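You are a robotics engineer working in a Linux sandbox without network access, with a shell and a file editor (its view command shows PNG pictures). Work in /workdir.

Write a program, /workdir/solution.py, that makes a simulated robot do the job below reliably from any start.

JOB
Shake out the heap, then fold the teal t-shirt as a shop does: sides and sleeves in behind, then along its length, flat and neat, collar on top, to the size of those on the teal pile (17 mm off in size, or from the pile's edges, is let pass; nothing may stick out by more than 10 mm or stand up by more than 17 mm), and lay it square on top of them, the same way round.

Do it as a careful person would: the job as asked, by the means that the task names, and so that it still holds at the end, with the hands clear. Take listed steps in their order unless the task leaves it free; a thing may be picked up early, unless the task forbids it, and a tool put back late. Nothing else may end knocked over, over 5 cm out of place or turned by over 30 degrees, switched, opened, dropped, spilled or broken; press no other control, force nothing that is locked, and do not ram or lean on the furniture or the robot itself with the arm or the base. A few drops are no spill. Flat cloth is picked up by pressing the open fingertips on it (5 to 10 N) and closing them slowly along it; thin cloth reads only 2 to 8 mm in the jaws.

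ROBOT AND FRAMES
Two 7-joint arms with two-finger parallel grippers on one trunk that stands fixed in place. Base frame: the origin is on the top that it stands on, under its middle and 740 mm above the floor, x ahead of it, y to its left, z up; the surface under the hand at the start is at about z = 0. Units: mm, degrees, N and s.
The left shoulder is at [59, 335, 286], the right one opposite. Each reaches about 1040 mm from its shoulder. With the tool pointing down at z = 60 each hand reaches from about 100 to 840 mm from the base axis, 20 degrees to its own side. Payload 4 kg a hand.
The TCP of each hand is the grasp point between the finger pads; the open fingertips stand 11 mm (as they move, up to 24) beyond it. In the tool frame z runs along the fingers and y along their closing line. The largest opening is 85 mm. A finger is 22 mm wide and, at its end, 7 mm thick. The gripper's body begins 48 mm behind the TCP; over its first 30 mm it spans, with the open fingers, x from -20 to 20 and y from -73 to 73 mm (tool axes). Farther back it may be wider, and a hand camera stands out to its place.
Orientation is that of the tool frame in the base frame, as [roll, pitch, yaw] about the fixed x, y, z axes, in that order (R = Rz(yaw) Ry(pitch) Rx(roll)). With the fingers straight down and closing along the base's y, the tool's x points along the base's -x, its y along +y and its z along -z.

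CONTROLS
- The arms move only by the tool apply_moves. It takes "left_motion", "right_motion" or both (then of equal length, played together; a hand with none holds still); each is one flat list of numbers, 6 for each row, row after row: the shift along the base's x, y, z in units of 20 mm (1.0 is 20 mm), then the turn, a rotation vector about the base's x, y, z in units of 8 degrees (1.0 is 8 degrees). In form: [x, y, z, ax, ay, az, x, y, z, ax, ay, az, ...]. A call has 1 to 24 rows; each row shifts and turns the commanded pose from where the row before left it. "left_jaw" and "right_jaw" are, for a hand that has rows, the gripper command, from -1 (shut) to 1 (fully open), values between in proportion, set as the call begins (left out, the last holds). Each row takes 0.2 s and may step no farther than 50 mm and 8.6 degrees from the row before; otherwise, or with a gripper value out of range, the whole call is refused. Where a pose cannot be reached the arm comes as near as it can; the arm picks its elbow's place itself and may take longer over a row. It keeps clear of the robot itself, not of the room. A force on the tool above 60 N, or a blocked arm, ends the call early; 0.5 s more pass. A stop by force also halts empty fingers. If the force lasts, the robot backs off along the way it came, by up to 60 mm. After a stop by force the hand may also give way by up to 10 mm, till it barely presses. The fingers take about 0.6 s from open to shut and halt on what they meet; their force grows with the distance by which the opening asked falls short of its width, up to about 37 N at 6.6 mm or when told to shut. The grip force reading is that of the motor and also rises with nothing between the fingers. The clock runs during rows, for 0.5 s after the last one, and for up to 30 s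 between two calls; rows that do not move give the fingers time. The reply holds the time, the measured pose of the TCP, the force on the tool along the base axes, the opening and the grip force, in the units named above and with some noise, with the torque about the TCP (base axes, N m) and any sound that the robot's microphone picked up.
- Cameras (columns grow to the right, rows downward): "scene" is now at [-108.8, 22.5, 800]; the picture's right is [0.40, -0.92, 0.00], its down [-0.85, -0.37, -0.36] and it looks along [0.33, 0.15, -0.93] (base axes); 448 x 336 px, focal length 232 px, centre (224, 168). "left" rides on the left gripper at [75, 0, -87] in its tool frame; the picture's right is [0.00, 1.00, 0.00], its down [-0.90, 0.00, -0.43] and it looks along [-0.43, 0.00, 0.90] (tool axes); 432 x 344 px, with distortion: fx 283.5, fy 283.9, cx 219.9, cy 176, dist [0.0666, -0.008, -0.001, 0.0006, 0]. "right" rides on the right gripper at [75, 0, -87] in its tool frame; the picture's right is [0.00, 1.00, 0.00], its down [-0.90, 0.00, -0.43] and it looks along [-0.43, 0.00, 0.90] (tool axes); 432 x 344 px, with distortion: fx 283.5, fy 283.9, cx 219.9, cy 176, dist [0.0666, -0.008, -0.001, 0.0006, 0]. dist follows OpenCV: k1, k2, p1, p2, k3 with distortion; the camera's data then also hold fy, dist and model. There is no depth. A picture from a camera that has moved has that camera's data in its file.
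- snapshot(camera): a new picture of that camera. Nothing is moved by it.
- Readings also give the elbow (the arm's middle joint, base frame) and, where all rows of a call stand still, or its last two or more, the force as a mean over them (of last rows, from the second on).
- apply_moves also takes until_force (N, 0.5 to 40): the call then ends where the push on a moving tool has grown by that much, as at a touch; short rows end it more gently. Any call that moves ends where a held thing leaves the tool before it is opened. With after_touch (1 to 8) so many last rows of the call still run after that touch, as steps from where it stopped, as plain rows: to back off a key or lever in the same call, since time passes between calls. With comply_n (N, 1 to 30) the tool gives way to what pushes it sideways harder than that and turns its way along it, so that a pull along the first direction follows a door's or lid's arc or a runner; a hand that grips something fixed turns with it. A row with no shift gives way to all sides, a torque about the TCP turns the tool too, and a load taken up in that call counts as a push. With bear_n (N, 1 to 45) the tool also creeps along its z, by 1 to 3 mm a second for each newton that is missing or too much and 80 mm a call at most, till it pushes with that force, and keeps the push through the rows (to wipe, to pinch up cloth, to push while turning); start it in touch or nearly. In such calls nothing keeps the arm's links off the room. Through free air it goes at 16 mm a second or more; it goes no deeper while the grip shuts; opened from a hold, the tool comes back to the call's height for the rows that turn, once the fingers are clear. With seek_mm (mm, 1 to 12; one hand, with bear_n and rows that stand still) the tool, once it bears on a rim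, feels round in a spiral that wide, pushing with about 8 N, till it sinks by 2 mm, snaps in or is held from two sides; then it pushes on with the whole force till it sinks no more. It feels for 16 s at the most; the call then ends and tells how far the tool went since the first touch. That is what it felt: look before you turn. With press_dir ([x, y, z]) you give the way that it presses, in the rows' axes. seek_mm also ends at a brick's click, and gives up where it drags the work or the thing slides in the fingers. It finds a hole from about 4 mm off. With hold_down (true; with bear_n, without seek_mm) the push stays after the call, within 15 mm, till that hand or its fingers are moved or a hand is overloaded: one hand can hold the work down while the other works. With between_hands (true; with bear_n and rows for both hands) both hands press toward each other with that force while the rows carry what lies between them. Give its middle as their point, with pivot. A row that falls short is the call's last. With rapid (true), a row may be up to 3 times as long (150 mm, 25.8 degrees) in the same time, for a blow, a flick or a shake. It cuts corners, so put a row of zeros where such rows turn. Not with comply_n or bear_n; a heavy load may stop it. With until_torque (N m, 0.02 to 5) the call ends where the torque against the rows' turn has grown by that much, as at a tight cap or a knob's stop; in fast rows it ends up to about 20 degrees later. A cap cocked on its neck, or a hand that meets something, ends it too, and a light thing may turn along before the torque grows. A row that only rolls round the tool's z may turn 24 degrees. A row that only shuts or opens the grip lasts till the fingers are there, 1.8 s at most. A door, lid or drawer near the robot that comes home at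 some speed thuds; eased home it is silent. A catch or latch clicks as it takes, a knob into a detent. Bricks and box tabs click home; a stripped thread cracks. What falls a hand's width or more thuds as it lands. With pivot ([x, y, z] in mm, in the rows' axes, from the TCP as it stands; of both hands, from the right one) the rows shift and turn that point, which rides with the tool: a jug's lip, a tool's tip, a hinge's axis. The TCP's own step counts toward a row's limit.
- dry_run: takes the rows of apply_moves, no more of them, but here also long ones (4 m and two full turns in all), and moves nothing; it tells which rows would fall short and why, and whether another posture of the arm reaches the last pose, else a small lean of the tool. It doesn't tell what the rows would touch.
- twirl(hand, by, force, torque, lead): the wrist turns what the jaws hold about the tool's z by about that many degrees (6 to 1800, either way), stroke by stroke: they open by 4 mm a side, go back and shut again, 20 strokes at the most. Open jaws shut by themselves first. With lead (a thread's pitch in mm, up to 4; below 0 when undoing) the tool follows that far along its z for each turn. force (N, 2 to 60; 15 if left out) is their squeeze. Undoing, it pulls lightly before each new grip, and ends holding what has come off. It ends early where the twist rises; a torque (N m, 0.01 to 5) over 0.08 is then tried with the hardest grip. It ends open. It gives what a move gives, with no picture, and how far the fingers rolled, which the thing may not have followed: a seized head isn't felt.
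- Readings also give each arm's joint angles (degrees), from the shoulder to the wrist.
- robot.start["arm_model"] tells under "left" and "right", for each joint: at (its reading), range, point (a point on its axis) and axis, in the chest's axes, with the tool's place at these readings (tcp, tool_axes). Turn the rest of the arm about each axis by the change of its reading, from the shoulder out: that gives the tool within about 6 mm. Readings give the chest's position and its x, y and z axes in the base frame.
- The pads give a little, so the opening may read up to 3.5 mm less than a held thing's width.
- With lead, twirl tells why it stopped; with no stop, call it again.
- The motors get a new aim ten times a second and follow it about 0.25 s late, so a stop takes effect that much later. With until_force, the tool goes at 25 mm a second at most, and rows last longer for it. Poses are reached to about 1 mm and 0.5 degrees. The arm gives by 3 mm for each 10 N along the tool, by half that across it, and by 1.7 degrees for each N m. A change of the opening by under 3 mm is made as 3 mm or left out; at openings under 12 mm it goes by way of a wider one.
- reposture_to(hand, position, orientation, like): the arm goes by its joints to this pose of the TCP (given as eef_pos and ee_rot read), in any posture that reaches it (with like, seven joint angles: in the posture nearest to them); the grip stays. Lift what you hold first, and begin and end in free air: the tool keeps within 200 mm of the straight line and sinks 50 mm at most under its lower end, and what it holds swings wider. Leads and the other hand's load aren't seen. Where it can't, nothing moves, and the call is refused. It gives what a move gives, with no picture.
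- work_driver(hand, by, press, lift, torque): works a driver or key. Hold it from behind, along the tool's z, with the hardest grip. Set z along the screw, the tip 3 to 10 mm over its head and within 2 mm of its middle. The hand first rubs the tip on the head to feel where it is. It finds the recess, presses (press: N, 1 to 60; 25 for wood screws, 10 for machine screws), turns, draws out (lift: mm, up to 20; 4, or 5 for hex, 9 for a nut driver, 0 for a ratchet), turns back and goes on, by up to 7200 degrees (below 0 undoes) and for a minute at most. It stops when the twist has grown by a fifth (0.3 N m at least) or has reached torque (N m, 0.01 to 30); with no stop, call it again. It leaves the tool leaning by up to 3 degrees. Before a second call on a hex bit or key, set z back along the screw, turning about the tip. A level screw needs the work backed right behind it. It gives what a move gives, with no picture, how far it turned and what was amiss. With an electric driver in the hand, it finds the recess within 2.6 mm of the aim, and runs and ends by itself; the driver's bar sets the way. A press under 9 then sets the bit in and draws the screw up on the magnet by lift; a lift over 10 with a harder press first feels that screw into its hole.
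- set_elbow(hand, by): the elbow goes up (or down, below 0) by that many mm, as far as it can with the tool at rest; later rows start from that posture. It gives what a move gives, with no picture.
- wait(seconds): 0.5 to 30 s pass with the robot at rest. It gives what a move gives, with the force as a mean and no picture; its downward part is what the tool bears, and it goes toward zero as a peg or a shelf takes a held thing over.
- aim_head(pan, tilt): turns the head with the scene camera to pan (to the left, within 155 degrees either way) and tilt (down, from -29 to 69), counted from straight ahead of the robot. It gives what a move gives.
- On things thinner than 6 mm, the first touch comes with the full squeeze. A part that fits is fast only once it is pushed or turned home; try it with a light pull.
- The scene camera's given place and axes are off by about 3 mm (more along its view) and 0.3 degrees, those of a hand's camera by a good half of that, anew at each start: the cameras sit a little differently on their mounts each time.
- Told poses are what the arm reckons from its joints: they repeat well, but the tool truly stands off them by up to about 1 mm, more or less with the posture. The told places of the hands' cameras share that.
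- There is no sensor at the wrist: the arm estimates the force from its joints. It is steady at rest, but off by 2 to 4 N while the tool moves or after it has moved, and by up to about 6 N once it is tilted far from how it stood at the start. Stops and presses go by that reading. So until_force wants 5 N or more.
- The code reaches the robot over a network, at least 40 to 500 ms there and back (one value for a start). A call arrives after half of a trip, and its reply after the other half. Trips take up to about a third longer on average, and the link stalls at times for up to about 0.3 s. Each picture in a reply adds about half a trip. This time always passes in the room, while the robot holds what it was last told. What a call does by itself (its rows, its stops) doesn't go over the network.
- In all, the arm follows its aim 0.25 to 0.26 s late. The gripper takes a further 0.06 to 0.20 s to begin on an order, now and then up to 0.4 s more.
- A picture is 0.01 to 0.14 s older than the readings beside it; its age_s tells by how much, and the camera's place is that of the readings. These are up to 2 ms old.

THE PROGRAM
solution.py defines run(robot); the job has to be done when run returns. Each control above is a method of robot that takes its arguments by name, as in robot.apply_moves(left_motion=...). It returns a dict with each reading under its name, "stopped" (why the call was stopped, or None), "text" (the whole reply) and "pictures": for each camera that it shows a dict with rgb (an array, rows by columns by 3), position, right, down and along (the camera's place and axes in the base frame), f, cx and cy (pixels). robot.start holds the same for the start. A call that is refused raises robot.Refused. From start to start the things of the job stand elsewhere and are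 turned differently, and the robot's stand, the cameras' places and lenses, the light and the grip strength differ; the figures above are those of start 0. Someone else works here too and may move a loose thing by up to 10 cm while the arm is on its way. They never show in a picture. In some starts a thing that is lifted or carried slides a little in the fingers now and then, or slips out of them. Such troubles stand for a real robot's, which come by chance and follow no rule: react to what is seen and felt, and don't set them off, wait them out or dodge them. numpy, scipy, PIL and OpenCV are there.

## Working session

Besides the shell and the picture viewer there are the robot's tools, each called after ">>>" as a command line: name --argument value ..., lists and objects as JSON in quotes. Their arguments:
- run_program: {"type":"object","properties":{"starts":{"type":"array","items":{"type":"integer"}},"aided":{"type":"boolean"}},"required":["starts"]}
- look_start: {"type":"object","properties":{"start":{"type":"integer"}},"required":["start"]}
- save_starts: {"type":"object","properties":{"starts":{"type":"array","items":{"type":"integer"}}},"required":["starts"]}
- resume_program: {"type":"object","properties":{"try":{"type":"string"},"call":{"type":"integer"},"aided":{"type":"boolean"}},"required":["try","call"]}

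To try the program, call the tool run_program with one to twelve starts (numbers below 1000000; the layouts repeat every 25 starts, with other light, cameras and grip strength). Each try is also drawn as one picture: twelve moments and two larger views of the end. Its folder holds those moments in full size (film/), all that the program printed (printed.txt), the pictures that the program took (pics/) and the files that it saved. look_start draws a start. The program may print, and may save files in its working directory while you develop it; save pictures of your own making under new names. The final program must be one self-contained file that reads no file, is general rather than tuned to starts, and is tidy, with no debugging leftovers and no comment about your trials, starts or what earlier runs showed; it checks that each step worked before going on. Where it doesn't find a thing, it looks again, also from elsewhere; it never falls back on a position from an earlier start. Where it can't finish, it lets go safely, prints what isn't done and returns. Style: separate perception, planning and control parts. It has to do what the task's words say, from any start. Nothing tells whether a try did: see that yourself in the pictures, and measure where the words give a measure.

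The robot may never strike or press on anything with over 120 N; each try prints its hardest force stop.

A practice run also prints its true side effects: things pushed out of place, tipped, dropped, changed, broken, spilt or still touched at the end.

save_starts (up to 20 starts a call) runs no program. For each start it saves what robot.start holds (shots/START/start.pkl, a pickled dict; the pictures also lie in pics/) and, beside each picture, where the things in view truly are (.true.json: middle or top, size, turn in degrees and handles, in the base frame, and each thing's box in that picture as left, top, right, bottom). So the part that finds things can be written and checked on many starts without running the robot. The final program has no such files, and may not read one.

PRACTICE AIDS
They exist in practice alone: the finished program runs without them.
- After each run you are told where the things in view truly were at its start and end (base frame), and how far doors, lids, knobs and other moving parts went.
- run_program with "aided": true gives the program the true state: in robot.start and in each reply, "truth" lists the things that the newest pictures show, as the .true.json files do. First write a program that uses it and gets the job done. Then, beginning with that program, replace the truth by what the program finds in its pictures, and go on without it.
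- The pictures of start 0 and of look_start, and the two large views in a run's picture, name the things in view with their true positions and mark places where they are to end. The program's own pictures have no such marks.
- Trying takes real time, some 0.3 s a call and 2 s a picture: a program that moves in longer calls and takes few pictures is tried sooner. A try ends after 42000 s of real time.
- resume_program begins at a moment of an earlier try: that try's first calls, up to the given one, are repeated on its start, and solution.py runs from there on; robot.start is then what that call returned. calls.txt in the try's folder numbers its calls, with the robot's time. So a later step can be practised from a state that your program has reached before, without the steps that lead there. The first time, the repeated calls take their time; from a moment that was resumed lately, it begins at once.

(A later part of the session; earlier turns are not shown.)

```bash
cd /workdir; cat dev/src/a_head.py dev/src/b_see.py
```

```text
"""Shake out a heaped t-shirt, fold it as a shop does and lay it on the pile.

Lengths are in mm and angles in degrees, in the robot's base frame.
"""
import itertools
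from contextlib import suppress
from dataclasses import dataclass, replace

import cv2
import numpy as np
from scipy import ndimage
from scipy.spatial.transform import Rotation

HANDS = ("left", "right")
SIDE = {"left": 1, "right": -1}
OTHER = {"left": "right", "right": "left"}
SHOULDER = {"left": np.array([60.0, 330.0, 286.0]), "right": np.array([60.0, -330.0, 286.0])}
WRIST_TO_TCP = 310.0
CAMERA_ON_TOOL = np.array([75.0, 0.0, -87.0])
CAMERA_TILT = 25.5
CLEAR_VIEW = 9.5
WIDE_OPEN = 85.0
HEAP_OPENING = 46.0


class Setback(Exception):
    """A step did not give what it should."""


class Missed(Setback):
    """A pinch did not take. Nothing was lifted, so the step can be begun again."""


def unit(v):
    v = np.asarray(v, float)
    return v / max(np.linalg.norm(v), 1e-9)


def heading(angle):
    return np.array([np.cos(np.radians(angle)), np.sin(np.radians(angle))])


def bearing(v):
    return float(np.degrees(np.arctan2(v[1], v[0])))


def left_of(v):
    return np.array([-v[1], v[0]])


def wrap(angle):
    return (angle + 180.0) % 360.0 - 180.0


def distance(a, b):
    return float(np.linalg.norm(np.asarray(a, float) - b))


# A pose is [x, y, z, yaw, lean_x, lean_y]. The yaw is counted on through full
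# turns, and the lean is the way in which the fingers point off the vertical.
FINGERS_DOWN = Rotation.from_euler("xyz", [180, 0, 180], degrees=True)


def pose(xy, z, yaw, lean=(0.0, 0.0)):
    return np.array([xy[0], xy[1], z, yaw, lean[0], lean[1]], float)


def leaning(lean):
    lean = np.asarray(lean, float)
    return Rotation.from_rotvec(np.stack([lean[..., 1], -lean[..., 0], 0 * lean[..., 0]], axis=-1), degrees=True)


def rotation_of(p):
    return leaning(p[..., 4:]) * Rotation.from_rotvec(p[..., 3:4] * [0.0, 0.0, 1.0], degrees=True) * FINGERS_DOWN


def shifted(p, xy=(0.0, 0.0), z=0.0):
    return p + np.array([xy[0], xy[1], z, 0.0, 0.0, 0.0])


def along_fingers(p, by):
    return p[..., :3] + by * leaning(p[..., 4:]).apply([0.0, 0.0, -1.0])


def wrist_of(p):
    return along_fingers(p, -WRIST_TO_TCP)


def side_of(hand, up):
    """1 if this hand is to the left of a shirt whose collar points `up`, else -1."""
    return SIDE[hand] * int(np.sign(up[0]))


# --------------------------------------------------------------------------
# Perception
# --------------------------------------------------------------------------

CELL = 2.0
MAP_ORIGIN = np.array([-60.0, -720.0])
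MAP_SHAPE = (390, 770)
MAP_XY = MAP_ORIGIN + CELL * np.stack(np.indices(MAP_SHAPE), axis=-1)
TEAL_ON_TABLE = 0.22
TEAL_ON_GREEN = 0.34


def disc(radius):
    size = 2 * int(round(radius / CELL)) + 1
    return cv2.getStructuringElement(cv2.MORPH_ELLIPSE, (size, size))


def grown(mask, by):
    operation = cv2.dilate if by > 0 else cv2.erode
    return operation(mask.astype(np.uint8), disc(abs(by))) > 0


def cells(xy):
    index = np.round((np.asarray(xy) - MAP_ORIGIN) / CELL).astype(int)
    return tuple(np.clip(index[..., k], 0, MAP_SHAPE[k] - 1) for k in (0, 1))


def area_of(mask):
    return float(mask.sum()) * CELL ** 2


def polygon_mask(corners):
    mask = np.zeros(MAP_SHAPE, np.uint8)
    cv2.fillPoly(mask, [np.round((np.asarray(corners) - MAP_ORIGIN) / CELL).astype(np.int32)[:, ::-1]], 1)
    return mask > 0


def mirrored(mask, through, across):
    return mask[cells(MAP_XY - 2 * ((MAP_XY - through) @ across)[..., None] * across)]


def largest_part(mask):
    labels, count = ndimage.label(mask)
    if count == 0:
        return mask
    return labels == 1 + np.argmax(np.bincount(labels.ravel())[1:])


def tip_length(opening):
    """How far the fingertips stand beyond the TCP."""
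    link = 57.0
    return 24.0 - 0.93 * (link - np.sqrt(link ** 2 - (opening / 2.0 - 5.0) ** 2))


def table_tint(pixels):
    """The colour in which a camera shows the table, which has the most blue of all large things."""
    low, high = np.percentile(pixels[:, 2], (72, 92))
    table = pixels[(pixels[:, 2] >= low) & (pixels[:, 2] <= high)]
    return np.median(table / table[:, 1:2], axis=0)


def table_white(pixels, tint):
    """The table's colour and brightness in one picture."""
    table = pixels[(abs(pixels / pixels[:, 1:2] - tint).max(axis=1) < 0.08) & (pixels[:, 1] > 60)]
    if len(table) < 200:
        return tint * 1.5 * np.median(pixels[:, 1])
    blue = table[:, 2] / table[:, 1]
    table = table[blue > np.percentile(blue, 75) - 0.05]
    return np.median(table[table[:, 1] >= np.median(table[:, 1])], axis=0)


class View:
    """One picture, white-balanced on the table, with the robot masked out. Without a tint it has to show much table."""

    def __init__(self, picture, camera, state, tint=None):
        self.place = np.array(picture["position"], float)
        self.axes = np.array([picture["right"], picture["down"], picture["along"]], float)
        self.lens = np.array([[picture["f"], 0, picture["cx"] - 0.5],
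                              [0, picture.get("fy", picture["f"]), picture["cy"] - 0.5], [0, 0, 1]])
        self.distortion = np.array(picture.get("dist", np.zeros(5)), float)
        self.camera = camera
        raw = np.asarray(picture["rgb"], np.float32)
        self.hidden = self.robot_mask(raw.shape[:2], state)
        pixels = cv2.blur(raw, (5, 5))[~self.hidden][::5] + 1.0
        self.tint = table_tint(pixels) if tint is None else tint
        self.rgb = raw / table_white(pixels, self.tint)
        red, green, blue = np.moveaxis(cv2.GaussianBlur(self.rgb, (0, 0), 0.7), -1, 0)
        green = green + 0.02
        self.teal = (blue - red) / green
        self.red, self.blue, self.bright = red / green, blue / green, green
        self.cloth = self.with_print(self.teal_pixels())

    def teal_pixels(self):
        """Next to the green mat the colour has to be clearer than next to the grey table."""
        smooth = cv2.blur(self.teal, (5, 5))
        green = (smooth > 0.08) & (smooth < 0.27) & (cv2.blur(self.blue, (5, 5)) < 0.935) & (self.bright > 0.2)
        green = ndimage.binary_dilation(ndimage.binary_opening(green, np.ones((7, 7))), iterations=6)
        teal = (self.teal > np.where(green, TEAL_ON_GREEN, TEAL_ON_TABLE)) & ~self.hidden
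        return teal & ndimage.binary_dilation(ndimage.binary_opening(smooth > TEAL_ON_GREEN), iterations=4)

    def with_print(self, teal):
        """Adds to the teal the patches of print that lie in it or on its edge."""
        printed = (self.bright > 0.2) & ((self.red > 1.3) | (self.blue < 0.6) | (self.red > 1.15) & (self.blue > 0.95))
        patches, count = ndimage.label(ndimage.binary_dilation(printed & ~self.hidden, iterations=3))
        cloth = teal.copy()
        for label, box in enumerate(ndimage.find_objects(patches), 1):
            box = tuple(slice(max(side.start - 3, 0), side.stop + 3) for side in box)
            patch = patches[box] == label
            rim = ndimage.binary_dilation(patch, iterations=2) & ~patch & ~self.hidden[box]
            if rim.any() and teal[box][rim].mean() > 0.45:
                cloth[box] |= ndimage.binary_erosion(patch, iterations=2)
        cloth = cv2.morphologyEx(cloth.astype(np.uint8), cv2.MORPH_CLOSE, np.ones((3, 3), np.uint8))
        return ndimage.binary_fill_holes(cloth)

    def project(self, points):
        x, y, depth = np.moveaxis((np.asarray(points, float) - self.place) @ self.axes.T, -1, 0)
        ahead = depth > 5.0
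        x, y = x / np.maximum(depth, 5.0), y / np.maximum(depth, 5.0)
        k1, k2, p1, p2, k3 = self.distortion
        r2 = np.minimum(x * x + y * y, 3.0)
        scale = 1 + r2 * (k1 + r2 * (k2 + r2 * k3))
        u = x * scale + 2 * p1 * x * y + p2 * (r2 + 2 * x * x)
        v = y * scale + 2 * p2 * x * y + p1 * (r2 + 2 * y * y)
        pixels = np.stack([u, v], axis=-1) * self.lens.diagonal()[:2] + self.lens[:2, 2]
        return np.where(ahead[..., None], np.clip(pixels, -3000, 3000), -3000.0)

    def rays(self, pixels):
        flat = cv2.undistortPoints(np.array(pixels, float).reshape(-1, 1, 2), self.lens, self.distortion)[:, 0]
        return np.c_[flat, np.ones(len(flat))] @ self.axes

    def at_height(self, pixels, z):
        rays = self.rays(pixels)
        return self.place[:2] + rays[:, :2] * (z - self.place[2]) / rays[:, 2:]

    def robot_mask(self, shape, state):
        mask = np.zeros(shape, np.uint8)
        links = [([0, 0, 0], [0, 0, 10], 52), ([0, 0, 0], [-10, 0, 330], 46), ([-10, 0, 330], [-100, 0, 650], 28)]
        for hand in HANDS:
            tcp = np.array(state[hand + "_eef_pos"], float)
            turn = Rotation.from_euler("xyz", state[hand + "_ee_rot"], degrees=True)
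            wrist, elbow = tcp + turn.apply([0, 0, -WRIST_TO_TCP]), state[hand + "_elbow"]
            links += [(SHOULDER[hand] * [1, 1, 0], SHOULDER[hand], 50), (SHOULDER[hand], elbow, 62)]
            if hand != self.camera:
                links += [(elbow, wrist, 58), (wrist, tcp + turn.apply([0, 0, -50]), 90)]
                continue
            opening = state[hand + "_grip_width"]
            inner, tip = opening / 2.0 - 2.0, tip_length(opening) + 2.0
            outline = [(13, inner, tip), (13, inner + 12, tip), (20, inner + 26, tip - 38),
                       (13, inner, tip - 42), (21, inner + 36, -48), (21, inner - 8, -48)]
            for side in (-1, 1):
                corners = [(sign * x, side * y, z) for x, y, z in outline for sign in (-1, 1)]
                pixels = self.project(tcp + turn.apply(corners)).astype(np.int32)
                cv2.fillConvexPoly(mask, cv2.convexHull(pixels), 1)
        for start, end, radius in links:
            balls = np.linspace(start, end, 16)
            depths = (balls - self.place) @ self.axes[2]
            for pixel, depth in zip(self.project(balls), depths):
                if depth > radius:
                    cv2.circle(mask, (int(pixel[0]), int(pixel[1])), int(self.lens[0, 0] * radius / depth), 1, -1)
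        return mask > 0

    def on_plane(self, z, *layers):
        """Maps layers of the picture onto a level plane; the first result tells what is seen."""
        pixels = self.project(np.dstack([MAP_XY, np.full(MAP_SHAPE, z)])).astype(np.float32)
        maps = [cv2.remap(layer.astype(np.float32), pixels, None, cv2.INTER_LINEAR)
                for layer in (~self.hidden,) + layers]
        return [maps[0] > 0.99] + maps[1:]

    def print_drops(self):
        """The middles of the print's yellow, pink and orange drops: one triple for each print."""
        on_cloth = self.cloth & (self.bright > 0.3)
        colours = [(self.red > 0.95) & (self.red < 1.35) & (self.blue < 0.55),
                   (self.red > 1.15) & (self.blue > 0.95), (self.red > 1.45) & (self.blue < 0.8)]
        cut_off = ndimage.binary_dilation(self.hidden, iterations=3, border_value=1)
        found = []
        for colour in colours:
            count, labels, stats, middles = cv2.connectedComponentsWithStats((colour & on_cloth).astype(np.uint8))
            found.append([middles[i] for i in range(1, count)
                          if stats[i, cv2.CC_STAT_AREA] >= 25 and not cut_off[labels == i].any()])
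        return [np.array(three) for three in itertools.product(*found)
                if distance((three[0] + three[2]) / 2, three[1]) < 0.15 * distance(three[0], three[2]) < 20]


def teal_footprint(views, z=2.0):
    """What is teal on the table in every view that sees it, and what is seen at all."""
    seen_any, teal_all = np.zeros(MAP_SHAPE, bool), np.ones(MAP_SHAPE, bool)
    for view in views:
        seen, teal = view.on_plane(z, view.cloth)
        seen_any |= seen
        teal_all &= (teal > 0.45) | ~seen
    return seen_any & teal_all, seen_any


def teal_from_above(views, z):
    """What is teal at this height, each place taken from the view that is most nearly over it."""
    best, teal = np.full(MAP_SHAPE, np.inf), np.zeros(MAP_SHAPE, bool)
    for view in views:
        seen, level = view.on_plane(z, view.cloth)
        off = np.linalg.norm(MAP_XY - view.place[:2], axis=-1) / (view.place[2] - z)
        better = seen & (off < best)
        best[better], teal[better] = off[better], level[better] > 0.45
    return teal, np.isfinite(best)


def clutter(views):
    """Where things of a warm colour lie, which the table, the mat and the shirts have not."""
    votes, looks = np.zeros(MAP_SHAPE), np.zeros(MAP_SHAPE)
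    for view in views:
        warm = (view.blue < 0.62) & (view.red > 0.95) & ~view.cloth
        seen, share = view.on_plane(15.0, warm)
        votes += seen * share
        looks += seen
    return grown(grown((votes > 0.5 * looks) & (looks > 0), -6), 6)


def wall_distance(views):
    """Where the table ends ahead of the robot."""
    found = []
    for view in views:
        seen, blue = view.on_plane(0.0, view.blue)
        wall = seen & (blue < 0.88) & (blue > 0.62) & (abs(MAP_XY[..., 1]) < 400)
        step = ndimage.correlate1d(np.where(wall, 1.0, -1.0 * (seen & (blue > 0.88))), [-1] * 12 + [1] * 12, axis=0)
        step[MAP_XY[..., 0] < 520] = 0
        found += list(MAP_XY[step.argmax(axis=0), 0, 0][step.max(axis=0) >= 20])
    return float(np.median(found)) if len(found) > 30 else None


def outline_of(mask):
    """The outline of a part of the map, anticlockwise, with a point every CELL mm."""
    smooth = cv2.GaussianBlur(mask.astype(np.float32), (0, 0), 0.8) > 0.5
    contours, _ = cv2.findContours(smooth.astype(np.uint8), cv2.RETR_EXTERNAL, cv2.CHAIN_APPROX_NONE)
    if not contours or max(map(len, contours)) < 20:
        raise Setback("the shirt is not to be seen")
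    points = MAP_ORIGIN + CELL * max(contours, key=len)[:, 0, ::-1]
    if cv2.contourArea(points.astype(np.float32), True) < 0:
        points = points[::-1]
    points = ndimage.gaussian_filter1d(points, 1.0, axis=0, mode="wrap")
    closed = np.vstack([points, points[:1]])
    along = np.r_[0, np.cumsum(np.linalg.norm(np.diff(closed, axis=0), axis=1))]
    even = np.arange(0, along[-1], CELL)
    return np.c_[np.interp(even, along, closed[:, 0]), np.interp(even, along, closed[:, 1])]


@dataclass
class Oblong:
    """A folded shirt: `up` points to its collar."""
    middle: np.ndarray
    up: np.ndarray
    width: float
    length: float
    top: float

    def point(self, along, across):
        return self.middle + along * self.up + across * left_of(self.up)

    def local(self, xy):
        return (xy - self.middle) @ np.c_[self.up, left_of(self.up)]

    def mask(self, margin=0.0):
        a, b = self.length / 2 + margin, self.width / 2 + margin
        return polygon_mask([self.point(a, b), self.point(-a, b), self.point(-a, -b), self.point(a, -b)])


def crossing(views, pixels):
    """The point nearest to the rays through these pixels."""
    matrix, vector = np.zeros((3, 3)), np.zeros(3)
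    for view, pixel in zip(views, pixels):
        ray = unit(view.rays([pixel])[0])
        across = np.eye(3) - np.outer(ray, ray)
        matrix += across
        vector += across @ view.place
    return np.linalg.solve(matrix, vector)


def raised_print(views):
    """The drops of the print that lies highest, from all views of it; None if there are too few."""
    sights = [(view, drops) for view in views for drops in view.print_drops()]

    def meeting(some):
        return np.array([crossing([view for view, _ in some], [drops[k] for _, drops in some]) for k in range(3)])

    def agreeing(points, some):
        return [(view, drops) for view, drops in some if abs(view.project(points) - drops).max() < 5]

    pairs = [pair for pair in itertools.combinations(sights, 2)
             if distance(pair[0][0].place[:2], pair[1][0].place[:2]) > 80 and len(agreeing(meeting(pair), pair)) == 2]
    if not pairs:
        return None
    return meeting(agreeing(max(map(meeting, pairs), key=lambda points: points[:, 2].mean()), sights))


def print_near(view, xy, z):
    """The drops of the print nearest to this place, if it lies at this height; None if none is near."""
    found = [np.c_[view.at_height(drops, z), np.full(3, z)] for drops in view.print_drops()]
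    found = [drops for drops in found if distance(drops[1, :2], xy) < 150]
    return min(found, key=lambda drops: distance(drops[1, :2], xy), default=None)


def collar_way(drops):
    return -left_of(unit(drops[0, :2] - drops[2, :2]))


def reach_in(mask, start, direction):
    """How far the mask goes on from the start in this direction."""
    steps = np.arange(0.0, 520.0)
    return steps[np.argmin(np.r_[mask[cells(start + steps[:-1, None] * direction)], False])]


def fit_oblong(mask, inside, up, top):
    """Fits the oblong with straight sides and a straight foot that holds the point `inside`."""
    for _ in range(3):
        left = left_of(up)
        foot = np.median([reach_in(mask, inside + s * left, -up) for s in np.arange(-60.0, 61.0, 6.0)])
        head = np.percentile([reach_in(mask, inside + s * left, up) for s in np.arange(-70.0, 71.0, 4.0)], 90)
        stations = np.arange(20.0 - foot, max(head - 40.0, 100.0 - foot), 5.0)
        sides = [np.array([reach_in(mask, inside + s * up, sign * left) for s in stations]) for sign in (1, -1)]
        slopes = [sign * np.median((side[12:] - side[:-12]) / 60.0) for sign, side in zip((1, -1), sides)]
        on_left, on_right = np.median(sides[0]), np.median(sides[1])
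        inside = inside + up * (head - foot) / 2 + left * (on_left - on_right) / 2
        up = unit(up + np.mean(slopes) * left)
    return Oblong(inside, up, on_left + on_right, head + foot, top)


def folded_in(shirt, up):
    return fit_oblong(shirt, outline_of(shirt).mean(axis=0), up, 20.0)


def pile_in(view, drops):
    """The top shirt of the pile, from a view straight down on it and its print's drops.

    The print lies on the shirt's middle line, so teal that has no mirror image
    across that line belongs to something else.
    """
    top, middle, up = float(drops[:, 2].mean()), drops[1, :2], collar_way(drops)
    mask, _ = teal_from_above([view], top - 4.0)
    return fit_oblong(mask & grown(mirrored(mask, middle, left_of(up)), 8), middle, up, top)


def sticking_out(mask, shape):
    """How far the mask reaches beyond the oblong."""
    beyond = abs(shape.local(outline_of(mask))) - [shape.length / 2, shape.width / 2]
    return float(beyond.max())


def on_pile(view, pile):
    """The outline of the shirt on the pile, from a view straight down on it."""
    teal, _ = teal_from_above([view], pile.top + 20.0)
    return largest_part(grown(grown(teal & pile.mask(60.0), 10), -10))


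def misfit(shirt, pile):
    """How far the shirt lies off the pile: towards the collar, and to the left at its head and at its foot."""
    def lopsided(spots, way):
        return float(np.mean([reach_in(shirt, pile.point(*spot), way) - reach_in(shirt, pile.point(*spot), -way) for spot in spots])) / 2

    along = lopsided([(0.0, t) for t in (-64, -56, -48, -40, 40, 48, 56, 64)], pile.up)
    head, foot = [lopsided([(along + end * s, 0.0) for s in range(45, 80, 5)], left_of(pile.up)) for end in (1, -1)]
    return along, head, foot


def has_moved(shirt, views):
    """Whether much of what was teal is now seen to be bare."""
    teal, seen = teal_footprint(views)
    bare = grown(shirt, -10) & seen & ~teal
    return area_of(grown(bare, -4)) > 1200.0


@dataclass
class Room:
    wall: float
    clutter: np.ndarray
    pile: Oblong


def loose_teal(teal, room):
    """The shirt: the largest teal part that is not the pile."""
    return largest_part(grown(grown(teal & ~room.pile.mask(20.0), -5), 5) & teal)


def beside_pile(view, pile):
    """Takes the pile, with all that it hides, out of what the view sees."""
    box = [np.r_[pile.point(a * (pile.length / 2 + 12), b * (pile.width / 2 + 14)), z]
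           for a in (-1, 1) for b in (-1, 1) for z in (0.0, pile.top)]
    covered = np.zeros(view.hidden.shape, np.uint8)
    cv2.fillConvexPoly(covered, cv2.convexHull(view.project(box).astype(np.int32)), 1)
    view.hidden = view.hidden | (covered > 0)
    return view


@dataclass
class Spread:
    """A shirt that lies flat: s counts from the hem to the collar, t to the left of its middle line."""
    hem: np.ndarray
    up: np.ndarray
    length: float
    half: float
    outline: np.ndarray

    def point(self, s, t):
        return self.hem + s * self.up + t * left_of(self.up)

    def local(self, xy):
        return (xy - self.hem) @ np.c_[self.up, left_of(self.up)]

    def edge(self, side, first, last):
        """The points (s, t) of the outline's left (1) or right (-1) side, every 5 mm."""
        points = self.local(self.outline)
        stations = np.arange(first, last, 5.0)
        near = abs(points[:, 0] - stations[:, None]) < 2.5
        if not near.any(axis=1).all() or len(stations) < 2:
            raise Setback("the shirt does not lie spread")
        return np.c_[stations, side * np.where(near, side * points[:, 1], -np.inf).max(axis=1)]

    def edge_line(self, side, first, last):
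        """That side's distance from the middle line, as a straight line in s."""
        s, t = self.edge(side, first, last).T
        return np.poly1d(np.polyfit(s, side * t, 1))

    def followed(self, shirt, side):
        """The same shirt as it lies now, going by a side that was left alone."""
        now = replace(self, outline=outline_of(shirt))
        moved = side * (now.edge_line(side, 60, 220) - self.edge_line(side, 60, 220))
        return replace(now, hem=now.point(0, moved[0]), up=unit(now.up + moved[1] * left_of(now.up)))


def spread_in(shirt, up):
    """Fits the middle line to the straight sides next to the hem; `up` is the rough way to the collar."""
    outline = outline_of(shirt)
    flat = Spread(outline.mean(axis=0), np.asarray(up, float), 0.0, 0.0, outline)
    for _ in range(3):
        s, t = flat.local(outline).T
        on_hem = (abs(t) < 60) & (s < s.min() + 60)
        if not on_hem.any():
            raise Setback("the shirt does not lie spread")
        hem = np.median(s[on_hem])
        left, right = flat.edge(1, hem + 40, hem + 220), flat.edge(-1, hem + 40, hem + 220)
        middle = (left[:, 1] + right[:, 1]) / 2
        slope = np.median(middle[18:] - middle[:-18]) / 90.0
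        origin = flat.point(hem, np.median(middle - slope * (left[:, 0] - hem)))
        flat = Spread(origin, unit(flat.up + slope * left_of(flat.up)), s.max() - hem,
                      float(np.median(left[:, 1] - right[:, 1])) / 2, outline)
    return flat


def flat_in(shirt):
    """The shirt if it lies flat with its hem to the wall: even, whole and of a shirt's build. Else None."""
    try:
        flat = spread_in(shirt, (-1.0, 0.0))
    except Setback:
        return None
    even = area_of(shirt & mirrored(shirt, flat.hem, left_of(flat.up))) > 0.935 * area_of(shirt)
    whole = 0.96 < area_of(shirt) / (2 * flat.half * flat.length) < 1.1
    build = 1.23 < flat.length / (2 * flat.half) < 1.45
    return flat if even and whole and build and abs(wrap(bearing(flat.up) - 180.0)) < 15.0 else None


def ridge_in(views, flat):
    """How strongly a ridge shades the flat shirt across its width, as a pleat underneath does."""
    s, t = np.meshgrid(np.arange(70.0, flat.length - 90.0, CELL), np.arange(0.0, 110.0, CELL), indexing="ij")
    shading = []
    for view in views:
        side = np.sign(flat.local(view.place[:2])[1])
        at = cells(flat.point(s[..., None], side * t[..., None]))
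        bright = view.on_plane(4.0, np.log(view.bright))[1][at]
        fine = ndimage.gaussian_filter(bright, (1.5, 12.0)) - ndimage.gaussian_filter(bright, (7.0, 12.0))
        shading.append(np.ptp(fine[8:-8, :40], axis=0).mean())
    return float(np.mean(shading))


@dataclass
class Hem:
    """A straight edge between two corners, left and right as seen from inside the shirt."""
    left: np.ndarray
    right: np.ndarray

    @property
    def out(self):
        return -left_of(unit(self.left - self.right))


def prints_in(views):
    """The drops of each print that is seen on the table."""
    return [view.at_height(drops, 8.0) for view in views for drops in view.print_drops()]


def hem_in(shirt, prints, pile):
    """The edge that is most like a hem: straight, square at its ends, long enough and far from the print. Else None."""
    outline = outline_of(shirt)
    best, least = None, 40.0
    for angle in np.arange(-180.0, 180.0, 4.0):
        first, last = [np.argmax(outline @ heading(angle + aside)) for aside in (-31.0, 31.0)]
        hem = Hem(outline[last], outline[first])
        length = distance(hem.left, hem.right)
        if not 1.33 < length / pile.width < 1.9 or any((hem.left - drops[1]) @ hem.out < 150.0 for drops in prints):
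            continue
        edge = np.roll(outline, -first, axis=0)[:(last - first) % len(outline)]
        inside = (hem.left + hem.right) / 2 - 50.0 * hem.out
        behind = sum(reach_in(shirt, inside, side * left_of(hem.out)) for side in (-1, 1))
        fault = abs((edge - hem.right) @ hem.out).max() + 0.3 * abs(behind - length) + 0.5 * abs(wrap(angle - bearing(hem.out)))
        if fault < least:
            best, least = hem, fault
    return best


def front_is_up(prints, hem):
    """Whether the print stands upright over this hem."""
    return any(collar_way(drops) @ hem.out < -0.7 for drops in prints)
```

```bash
cd /workdir; cat dev/src/c_plan.py
```

```text
# --------------------------------------------------------------------------
# Planning
# --------------------------------------------------------------------------

UPPER_ARM, FOREARM = 420.8, 314.4
LONGEST_REACH = 945.0
BITE = 16.0
WORK_X = 380.0
TAPER = 0.035
LEANS = np.array([v for v in itertools.product(np.arange(-63.0, 64.0, 3.0), repeat=2) if np.hypot(*v) <= 63])
TRUNK_RADIUS, BASE_RADIUS = 66.0, 61.0
BALL_RADII = np.array([11, 11, 20, 20, 30, 46, 48, 50, 54, 58, 54, 54, 58, 62, 60, 60], float)
HAND_BALLS = 10


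def azimuth(hand, xy):
    way = np.asarray(xy)[..., :2] - SHOULDER[hand][:2]
    return np.degrees(np.arctan2(way[..., 1], way[..., 0]))


def in_roll_range(hand, xy, yaw):
    """The same yaw, counted so that it lies within the range of the wrist's roll."""
    out = azimuth(hand, xy)
    return out + SIDE[hand] * ((SIDE[hand] * (yaw - out)) % 360.0)


def roll_room(hand, poses):
    """How far the yaw is from the ends of the wrist's roll."""
    return 180.0 - abs(SIDE[hand] * (poses[..., 3] - azimuth(hand, wrist_of(poses))) - 180.0)


def elbow_for(hand, wrist):
    """The elbow's highest place."""
    span = wrist - SHOULDER[hand]
    far = np.linalg.norm(span, axis=-1, keepdims=True)
    out = span / far
    along = (UPPER_ARM ** 2 - FOREARM ** 2 + far ** 2) / (2 * far)
    up = ([0.0, 0.0, 1.0] - out * out[..., 2:]) / np.sqrt(np.maximum(1 - out[..., 2:] ** 2, 1e-6))
    return SHOULDER[hand] + along * out + np.sqrt(np.maximum(UPPER_ARM ** 2 - along ** 2, 100.0)) * up


def upright_joints(hand, p):
    """The joint angles for a pose, with the elbow at its highest."""
    mirror = np.diag([1.0, SIDE[hand], 1.0])
    wrist = wrist_of(p)
    elbow = elbow_for(hand, wrist)
    turn = SIDE[hand] * azimuth(hand, wrist)
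    out = np.r_[heading(azimuth(hand, wrist)), 0.0]
    upper, fore = [np.degrees(np.arctan2(link @ out, link[2])) for link in (elbow - SHOULDER[hand], wrist - elbow)]
    forearm = Rotation.from_euler("ZY", [turn, fore], degrees=True)
    twist, bend, roll = (forearm.inv() * Rotation.from_matrix(mirror @ rotation_of(p).as_matrix() @ mirror)).as_euler("ZYZ", degrees=True)
    return np.array([-turn, upper, 0.0, fore - upper, twist, bend, wrap(roll + 180.0)])


def balls_of(hand, poses, opening):
    """The middles of the balls that stand for hand and arm in each of the poses."""
    tip, knuckle = opening / 2.0, opening / 2.0 + 22.0
    on_tool = np.array([[0, tip, 12], [0, -tip, 12], [0, knuckle, -45], [0, -knuckle, -45], [78, 0, -98],
                        [0, 0, -100], [0, 0, -150], [0, 0, -200], [0, 0, -255], [0, 0, -WRIST_TO_TCP]])
    on_hand = poses[:, None, :3] + np.einsum("nij,kj->nki", rotation_of(poses).as_matrix(), on_tool)
    wrist = on_hand[:, -1]
    elbow = elbow_for(hand, wrist)
    on_arm = [wrist + share * (elbow - wrist) for share in (0.25, 0.5, 0.75, 1.0)]
    on_arm += [elbow + share * (SHOULDER[hand] - elbow) for share in (0.25, 0.5)]
    return np.concatenate([on_hand, np.stack(on_arm, axis=1)], axis=1)


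def strain(hand, poses, balls, room):
    """For each pose: by how much it is out of easy reach, or too near the wall, the posts or the pile."""
    wrist, elbow = balls[:, HAND_BALLS - 1], balls[:, HAND_BALLS + 3]
    span = wrist - SHOULDER[hand]
    far = np.linalg.norm(span, axis=1)
    bend = np.degrees(np.arccos(np.clip(((wrist - elbow) * (poses[:, :3] - wrist)).sum(axis=1) / FOREARM / WRIST_TO_TCP, -1, 1)))
    faults = [255.0 - far, far - 714.0, bend - 108.0, 150.0 - np.hypot(span[:, 0], span[:, 1]), -60.0 - span[:, 0],
              16.0 - roll_room(hand, poses)]
    centres, radii = balls[:, :HAND_BALLS], BALL_RADII[:HAND_BALLS]
    posts = [(np.zeros(2), TRUNK_RADIUS), (SHOULDER[hand][:2], BASE_RADIUS), (SHOULDER[OTHER[hand]][:2], BASE_RADIUS + 13.0)]
    gaps = [np.linalg.norm(centres[..., :2] - middle, axis=-1) - radius for middle, radius in posts]
    if room:
        pile = room.pile
        local = abs(pile.local(centres[..., :2]))
        beyond = np.dstack([local - [pile.length / 2 + 8, pile.width / 2 + 10], centres[..., 2] - pile.top - 6])
        gaps += [room.wall - 6.0 - centres[..., 0], np.linalg.norm(np.maximum(beyond, 0.0), axis=-1)]
    faults.append(3.0 - np.min(np.array(gaps) - radii, axis=(0, 2)))
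    return np.maximum(faults, 0.0).sum(axis=0)


def choose(choices, opening, room):
    """Takes for each hand, out of (poses, costs), the cheapest that fit together; also gives their strain."""
    ranked = {}
    for hand, (poses, costs) in choices.items():
        balls = balls_of(hand, poses, opening)
        strains = strain(hand, poses, balls, room)
        order = np.argsort(costs + 100.0 * strains)[:240]
        ranked[hand] = (poses[order], costs[order], strains[order], balls[order].astype(np.float32))
    if len(ranked) == 1:
        return {hand: poses[0] for hand, (poses, *_) in ranked.items()}, ranked[hand][2][0]
    left, right = ranked["left"], ranked["right"]
    best = (np.inf, 0, 0, 0.0)
    for i, balls in enumerate(left[3]):
        if left[1][i] + 100.0 * left[2][i] + right[1].min() >= best[0]:
            break
        apart = np.linalg.norm(balls[:, None] - right[3][:, None], axis=-1) - BALL_RADII[:, None] - BALL_RADII
        strains = left[2][i] + right[2] + np.maximum(22.0 - apart.min(axis=(1, 2)), 0.0)
        costs = left[1][i] + right[1] + 100.0 * strains
        best = min(best, (costs.min(), i, int(costs.argmin()), strains[costs.argmin()]))
    return {"left": left[0][best[1]], "right": right[0][best[2]]}, best[3]


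def reaching(wanted, room, opening=0.0, lever=np.zeros((2, 2))):
    """The poses at the wanted places, with as little change of lean and yaw as the arms need.

    A hand that leans stands back by `lever` times the level part of its fingers' direction.
    """
    choices = {}
    for hand, p in wanted.items():
        poses = np.tile(p, (len(LEANS) + 1, 1))
        poses[1:, 4:] = LEANS
        poses[:, :2] -= (along_fingers(poses, 1.0)[:, :2] - p[:2]) @ lever
        out = azimuth(hand, wrist_of(poses))
        poses[:, 3] = out + SIDE[hand] * np.clip(SIDE[hand] * (p[3] - out), 24.0, 336.0)
        change = np.linalg.norm(poses[:, 4:] - p[4:], axis=1)
        choices[hand] = (poses, change + 0.02 * change ** 2 + 0.5 * abs(poses[:, 3] - p[3]))
    return choose(choices, opening, room)[0]


def ways_through(wanted, room, opening=0.0, **options):
    """`reaching` for every step of the wanted ways."""
    steps = [reaching(dict(zip(wanted, poses)), room, opening, **options) for poses in zip(*wanted.values())]
    return {hand: [step[hand] for step in steps] for hand in wanted}


def camera_poses(places, height, room, towards=None, yaws=None):
    """Poses with each hand's camera over its place and what it looks towards clear of the fingers."""
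    choices = {}
    for hand, xy in places.items():
        aside = np.zeros(2) if towards is None else np.degrees(np.arctan(np.subtract(towards, xy) / height))
        wanted = yaws[hand] if yaws else azimuth(hand, xy) + 180.0
        turns = np.arange(-180.0, 180.0, 10.0)
        poses = np.array([pose(xy, height, in_roll_range(hand, xy, wanted + turn),
                               heading(wanted + turn) * (CLEAR_VIEW - CAMERA_TILT) + aside) for turn in turns])
        poses[:, :3] -= rotation_of(poses).apply(CAMERA_ON_TOOL)
        choices[hand] = (poses, abs(turns) + 3.0 * np.maximum(50.0 - roll_room(hand, poses), 0.0))
    return reaching(choose(choices, WIDE_OPEN, room)[0], room, WIDE_OPEN)


def rest_pose(hand):
    return pose((340.0, SIDE[hand] * 520.0), 380.0, SIDE[hand] * 200.0)


@dataclass
class Pinch:
    """Where to pinch, along which line to close, and how much that line matters."""
    xy: np.ndarray
    closing: np.ndarray
    weight: float = 1.0
    z: float = 0.0
    yaw: float = None
    lean: tuple = (0.0, 0.0)


def pinch_poses(pinches, opening, room):
    """The poses in which the open fingertips just touch down for these pinches, and their strain."""
    choices = {}
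    for hand, pinch in pinches.items():
        turn, tilt = [grid.ravel() for grid in np.meshgrid(np.arange(0.0, 360.0, 10.0), np.arange(-45.0, 46.0, 3.0))]
        yaw = in_roll_range(hand, pinch.xy, turn + bearing(pinch.closing) + 90.0)
        ahead, tip, angle = heading(yaw).T, tip_length(opening), np.radians(tilt)
        back = tip * np.sin(angle) - 11.0 * np.cos(angle) * np.tanh(tilt / 10.0)
        poses = np.c_[pinch.xy - back[:, None] * ahead, pinch.z + tip * np.cos(angle) + 11.0 * abs(np.sin(angle)),
                      yaw, tilt[:, None] * ahead]
        off = np.linalg.norm(poses[:, 4:] - pinch.lean, axis=1)
        costs = off + 0.02 * off ** 2 + pinch.weight * abs(wrap(2 * turn)) / 2
        costs += 0.5 * np.maximum(45.0 - roll_room(hand, poses), 0.0)
        costs += 0.02 * abs(yaw - SIDE[hand] * 180.0) if pinch.yaw is None else 0.3 * abs(yaw - pinch.yaw)
        choices[hand] = (poses, costs)
    return choose(choices, opening, room)


def work_line(room):
    """The y along which the shirt can be spread, hem to the wall, clear of everything else."""
    taken = MAP_XY[room.clutter | room.pile.mask(10.0)]
    taken = taken[(taken[:, 0] > 90) & (taken[:, 0] < room.wall - 50)]
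    half = np.where(taken[:, 0] < 320, 225.0, 180.0)
    lines = np.arange(-240.0, 241.0, 5.0)
    overlap = np.array([np.max(half - abs(taken[:, 1] - y)) for y in lines])
    return float(lines[np.argmin(3.0 * np.maximum(overlap, 0.0) + abs(lines))])


def farthest_grips(shirt, room):
    """Two pinches just inside the outline that lie as far apart as the hands can have them."""
    inner = outline_of(largest_part(grown(shirt, -22)))[::3]
    middle = inner.mean(axis=0)
    free = (np.linalg.norm(inner, axis=1) > 108) & ~room.pile.mask(32.0)[cells(inner)]
    fit = {hand: free & (np.linalg.norm(inner - SHOULDER[hand][:2], axis=1) > 95) for hand in HANDS}
    apart = inner[:, None] - inner[None]
    score = np.linalg.norm(apart, axis=-1)
    score *= np.outer(fit["left"], fit["right"]) * (apart[..., 1] > 0.2 * score)
    while score.max() > 90:
        chosen = dict(zip(HANDS, np.unravel_index(np.argmax(score), score.shape)))
        pinches = {hand: Pinch(inner[i], inner[i] - middle, 0.15) for hand, i in chosen.items()}
        poses, strained = pinch_poses(pinches, HEAP_OPENING, room)
        if strained < 1.0:
            return poses
        near = {hand: np.linalg.norm(inner - inner[i], axis=1) < (10.0 if hand == "left" else 30.0) for hand, i in chosen.items()}
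        score *= ~np.outer(near["left"], near["right"])
    raise Setback("there is no place where both hands can take the shirt")


def hem_pinches(hem, swapped):
    """Pinches at the corners of the hem; with the hands swapped, the shirt comes to lie on its other face."""
    corners = dict(zip(HANDS, (hem.right, hem.left) if swapped else (hem.left, hem.right)))
    across = unit(corners["left"] - corners["right"])
    return {hand: Pinch(corner - 13.0 * hem.out - 16.0 * SIDE[hand] * across, hem.out,
                        yaw=SIDE[hand] * 270.0 + wrap(bearing(across) - 90.0)) for hand, corner in corners.items()}


@dataclass
class Lane:
    """A line over the table along which the hands go side by side, `half` either side of it."""
    middle: np.ndarray
    way: np.ndarray
    half: float
    yaws: dict

    def through(self, *points):
        """The wanted ways through these (distance from the middle, height)."""
        return {hand: [pose(self.middle + ahead * self.way + SIDE[hand] * self.half * left_of(unit(self.way)), z, yaw)
                       for ahead, z in points] for hand, yaw in self.yaws.items()}


def lane_for(poses, line, way):
    """The lane across the work line's middle for two hands that hold the shirt in these poses."""
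    across = poses["left"][:2] - poses["right"][:2]
    turn = wrap(bearing(left_of(way)) - bearing(across))
    return Lane(np.array([WORK_X, line]), np.array(way), np.linalg.norm(across) / 2 - 2.0,
                {hand: p[3] + turn for hand, p in poses.items()})


def lane_between(poses):
    """The lane in the middle of which the hands stand."""
    left, right = poses["left"][:2], poses["right"][:2]
    return Lane((left + right) / 2, -left_of(unit(left - right)), distance(left, right) / 2, {hand: p[3] for hand, p in poses.items()})


def pleat_pinches(flat):
    """Pinches at a shoulder and at the hem, between which a pull runs through the shirt's middle."""
    aside = 70.0 * side_of("left", flat.up)
    return {"left": Pinch(flat.point(flat.length - 52.0, aside), flat.up, 0.3), "right": Pinch(flat.point(22.0, -aside), flat.up, 0.3)}


def side_crease(pile):
    """How far from the middle line a side is to be creased, for each s. The hem end is narrower, to stay hidden."""
    return np.poly1d([TAPER, pile.width / 2 + 2.0 - 330.0 * TAPER])


@dataclass
class Turnover:
    """One hand's part in a fold: it pinches a flap and takes it over an arch till its fingertips are at `tips`."""
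    pinch: Pinch
    tips: np.ndarray
    height: float
    lean: np.ndarray

    def way_from(self, start):
        end = self.tips - leaning(self.lean).apply([0.0, 0.0, -tip_length(0.0)])
        way = []
        for angle in np.linspace(0.0, np.pi, 7):
            share = (1 - np.cos(angle)) / 2
            place = start[:3] + share * (end - start[:3]) + [0.0, 0.0, self.height * np.sin(angle)]
            way.append(pose(place, place[2], start[3], (1 - share) * start[4:] + share * self.lean))
        return way


def side_fold(flat, hand, crease):
    """The flaps' pinches, the places that they go to and the heights on the way, for the side next to this hand.

    That hand takes the sleeve and the other the hem; `crease` tells for each s how far from the middle it is to run.
    """
    side = side_of(hand, flat.up)
    sleeve = flat.edge(side, flat.length - 150, flat.length - 50) * [1, side]
    body = np.median(flat.edge(side, 10.0, 40.0)[:, 1] * side)
    spots = {hand: sleeve[sleeve[:, 1] > sleeve[:, 1].max() - 8].mean(axis=0) - [0.0, 18.0],
             OTHER[hand]: (20.0, min(flat.half - 18.0, body - 8.0))}
    outward = side * left_of(flat.up)
    return {h: Turnover(Pinch(flat.point(s, side * t), outward), np.r_[flat.point(s, side * (2 * crease(s) + 36.0 - t)), 20.0],
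                        0.8 * (t - crease(s) - 10.0), 50.0 * outward) for h, (s, t) in spots.items()}


def length_fold(strip, length):
    """The same for the fold that brings the hem to the shoulders and leaves this length."""
    first = 14.0
    last = 2 * (strip.length - length - 26.0) - first
    asides = {hand: (strip.half - 32.0) * side_of(hand, strip.up) for hand in HANDS}
    return {hand: Turnover(Pinch(strip.point(first, t), strip.up, yaw=SIDE[hand] * 270.0), np.r_[strip.point(last, t), 24.0],
                           0.4 * (last - first), -12.0 * strip.up) for hand, t in asides.items()}


def foot_pinches(folded, shirt, inset):
    """Two pinches through all layers, this far in from the fold at the folded shirt's foot."""
    pinches = {}
    for hand, yaw, lean in (("left", 270.0, (0.0, 0.0)), ("right", -90.0, (0.0, 15.0))):
        aside = side_of(hand, folded.up) * (folded.width / 2 - 24.0)
        foot = np.median([reach_in(shirt, folded.point(0.0, aside + t), -folded.up) for t in (-8.0, 0.0, 8.0)])
        pinches[hand] = Pinch(folded.point(inset - foot, aside), folded.up, 3.0, yaw=yaw, lean=lean)
    return pinches


def laying_ways(pile, length, bites, room):
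    """The ways that draw a folded shirt, hanging by its foot, over the pile's collar edge and lay it down.

    `bites` tells for each hand where on the pile the cloth in its jaws is to come to lie.
    """
    hang = length - 37.0
    low = hang - 25.0
    steps = [(hang + 55.0, hang + 30.0), (hang + 55.0, low), (low, low)]
    steps += [(share * low, 20.0 + share * (low - 20.0)) for share in (0.66, 0.33, 0.0)]
    yaws = {"left": bearing(pile.up) + 270.0, "right": bearing(pile.up) - 90.0}
    wanted = {hand: [] for hand in HANDS}
    for ahead, above in steps:
        aside = 0.0
        while distance(pile.point(*bites["right"] + [ahead, aside]), SHOULDER["right"][:2]) > LONGEST_REACH and aside > -120.0:
            aside -= 5.0
        for hand in HANDS:
            wanted[hand].append(pose(pile.point(*bites[hand] + [ahead, aside]), pile.top + 32.0 + above, yaws[hand]))
    return ways_through(wanted, room, lever=BITE * np.eye(2) + 28.0 * np.outer(pile.up, pile.up))


def squared(p, pile, along, head, foot):
    """Where a hand that presses on the shirt on the pile has to go to undo this misfit."""
    turn = (head - foot) / 120.0
    s, t = pile.local(p[:2])
    shift = (turn * t - along) * pile.up - ((head + foot) / 2 + turn * s) * left_of(pile.up)
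    return p + 1.25 * np.r_[shift, 0.0, -np.degrees(turn), 0.0, 0.0]


def swing(starts, ends, stride=110.0):
    """The wanted ways between two pairs of poses that keep the left hand well out from its shoulder.

    Close over the shoulder the arm would turn by its elbow, which then stands in the way of the other.
    """
    count = int(np.ceil(distance(starts["left"][:2], ends["left"][:2]) / stride))
    ways = {hand: [] for hand in HANDS}
    for share in np.arange(0.5, count) / count:
        poses = {hand: starts[hand] + share * (ends[hand] - starts[hand]) for hand in HANDS}
        ahead, aside = poses["left"][:2] - SHOULDER["left"][:2]
        out = max(np.sqrt(max(400.0 ** 2 - aside ** 2, 0.0)) - ahead, 0.0)
        for hand in HANDS:
            ways[hand].append(shifted(poses[hand], (out, 0.0)))
    return ways
```

```bash
cd /workdir; cat dev/src/d_control.py
```

```text
# --------------------------------------------------------------------------
# Control
# --------------------------------------------------------------------------

OUT_OF_REACH = "out of reach"
SLIPPED = "left the tool"


class Arms:
    """Moves the hands through poses and keeps track of what was commanded."""

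    def __init__(self, robot):
        self.robot = robot
        self.state = robot.start
        self.aim = {}
        self.jaws = {}
        self.tints = {}
        for hand in HANDS:
            self.adopt_measured(hand)

    def position(self, hand):
        return np.array(self.state[hand + "_eef_pos"], float)

    def force(self, hand):
        return np.array(self.state[hand + "_force"], float)

    def width(self, hand):
        return float(self.state[hand + "_grip_width"])

    def holds(self, hand):
        return self.jaws.get(hand) == 0.0 and self.width(hand) > 0.5

    def check_hold(self, hands):
        if not all(self.holds(hand) for hand in hands):
            raise Setback("the shirt has slipped out of a hand")

    def adopt_measured(self, hand):
        turn = Rotation.from_euler("xyz", self.state[hand + "_ee_rot"], degrees=True)
        fingers = turn.apply([0.0, 0.0, 1.0])
        lean = unit(fingers[:2]) * np.degrees(np.arccos(np.clip(-fingers[2], -1, 1)))
        yaw = (leaning(lean).inv() * turn * FINGERS_DOWN.inv()).as_rotvec(degrees=True)[2]
        place = self.position(hand)
        roll = self.state[hand + "_joint angles"][6]
        near = azimuth(hand, place) + SIDE[hand] * (180.0 - roll)
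        self.aim[hand] = pose(place, place[2], near + wrap(yaw - near), lean)

    def call(self, control, **arguments):
        reply = getattr(self.robot, control)(**arguments)
        if "left_eef_pos" in reply:
            self.state = reply
        return reply

    def sample(self, ways, step, turn):
        """Cuts the ways of both hands into rows that are played together."""
        ways = {hand: np.vstack([self.aim[hand], way]) for hand, way in ways.items()}
        counts = 1
        for way in ways.values():
            d = np.diff(way, axis=0)
            need = np.maximum(np.linalg.norm(d[:, :3], axis=1) / step,
                              (np.abs(d[:, 3]) + np.hypot(d[:, 4], d[:, 5])) / turn)
            counts = np.maximum(counts, np.ceil(need - 1e-6).astype(int))
        return {hand: [way[0]] + [a + (b - a) * (i + 1) / n
                                  for a, b, n in zip(way, way[1:], counts) for i in range(n)]
                for hand, way in ways.items()}

    @staticmethod
    def rows(poses):
        flat = []
        for a, b in zip(poses, poses[1:]):
            turn = (rotation_of(b) * rotation_of(a).inv()).as_rotvec(degrees=True)
            flat += [float(v) for v in np.r_[(b - a)[:3] / 20.0, turn / 8.0]]
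        return flat

    def move(self, ways, step=45.0, rapid=False, jaws=None, **options):
        """Plays the ways; returns None, or why they were not completed."""
        if rapid:
            options["rapid"] = True
        samples = self.sample(ways, step, 24.0 if rapid else 8.0)
        for hand, opening in (jaws or {}).items():
            options[hand + "_jaw"] = float(np.clip(2.0 * opening / WIDE_OPEN - 1.0, -1, 1))
            self.jaws[hand] = opening
        count = len(next(iter(samples.values()))) - 1
        for first in range(0, count, 24):
            part = {hand: poses[first:first + 25] for hand, poses in samples.items()}
            reply = self.call("apply_moves", **{h + "_motion": self.rows(p) for h, p in part.items()}, **options)
            self.aim.update({hand: poses[-1].copy() for hand, poses in part.items()})
            trouble = reply["stopped"] or (OUT_OF_REACH if OUT_OF_REACH in reply["text"] else None)
            if trouble or "bear_n" in options:
                for hand in ways:
                    self.adopt_measured(hand)
            if trouble:
                return trouble
        return None

    def off(self, ways):
        """How far the hands are from each step of their ways."""
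        return np.max([np.linalg.norm(np.array(way)[:, :3] - self.position(hand), axis=1) for hand, way in ways.items()], axis=0)

    def go(self, ways, holding=True, **options):
        """Like move, for ways that have to be completed; a pose on the way that is out of reach is passed over."""
        ways = {hand: np.atleast_2d(way) for hand, way in ways.items()}
        while True:
            trouble = self.move(ways, **options)
            if not trouble:
                return
            off = self.off(ways)
            passable = trouble == OUT_OF_REACH or (SLIPPED in trouble and not holding)
            if passable and off[-1] < 6.0:
                return
            if not passable or off.argmin() == len(off) - 1:
                raise Setback(trouble)
            ways = {hand: way[off.argmin() + 1:] for hand, way in ways.items()}

    def straighten(self, hand):
        """Brings the elbow back to its highest place if it has wandered; for free air only."""
        p = self.aim[hand]
        joints = upright_joints(hand, p)
        if abs(joints - self.state[hand + "_joint angles"])[:3].max() > 14.0:
            try:
                self.call("reposture_to", hand=hand, position=p[:3].tolist(), like=joints.tolist(),
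                          orientation=rotation_of(p).as_euler("xyz", degrees=True).tolist())
            except self.robot.Refused:
                return
            self.adopt_measured(hand)

    def travel(self, poses, opening=None):
        """Takes empty hands through free air; if they are held up, by way of their resting places."""
        jaws = None if opening is None else {hand: opening for hand in poses}
        if self.move(poses, step=110.0, rapid=True, jaws=jaws):
            self.rest_both()
            for hand, p in poses.items():
                self.move({hand: shifted(p, z=max(250.0 - p[2], 0.0))}, step=110.0, rapid=True)
                self.straighten(hand)
                self.go({hand: p})

    def rest(self, hand):
        here = self.aim[hand]
        if distance(here[:3], rest_pose(hand)[:3]) < 5.0:
            return
        self.move({hand: [shifted(here, z=max(220.0 - here[2], 0.0)), rest_pose(hand)]}, step=110.0, rapid=True)
        self.straighten(hand)

    def rest_both(self):
        """The hand that reaches farther over to the other side goes first."""
        for hand in sorted(HANDS, key=lambda hand: SIDE[hand] * self.aim[hand][1]):
            self.rest(hand)

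    def set_jaws(self, hands, opening, rise=0.6, rows=4):
        self.go({hand: [shifted(self.aim[hand], z=rise * (i + 1) / rows) for i in range(rows)] for hand in hands},
                jaws={hand: opening for hand in hands})

    def view(self, camera):
        picture = self.call("snapshot", camera=camera)["pictures"][camera]
        view = View(picture, camera, self.state, self.tints.get(camera))
        self.tints[camera] = view.tint
        return view

    def look_from(self, poses):
        self.travel(poses, WIDE_OPEN)
        views = [self.view(hand) for hand in poses]
        for hand in poses:
            self.straighten(hand)
        return views

    def press(self, poses, force=9.0):
        """Lowers the fingertips on to the cloth till they push with about this force."""
        self.go({hand: [shifted(p, z=40.0), shifted(p, z=9.0)] for hand, p in poses.items()}, holding=False)
        for _ in range(3):
            ways = {}
            for hand, p in poses.items():
                felt, height = self.force(hand)[2], self.aim[hand][2] - p[2]
                step = -8.5 if felt < 4.0 and height > 5.0 else (felt - force) * 0.3
                if abs(step) > 1.0 and height + step > -3.5:
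                    ways[hand] = shifted(self.aim[hand], z=step)
            if not ways:
                break
            self.go(ways, holding=False)

    def feel(self, hand, p, depth, force=7.0):
        """Lowers the fingertips from this pose till they push with this force; tells how far they went."""
        self.go({hand: p}, holding=False)
        free = self.force(hand)[2]
        for down in np.arange(4.0, depth, 4.0):
            self.go({hand: shifted(p, z=-down)}, holding=False)
            if self.force(hand)[2] - free > force:
                return down
        return depth
```

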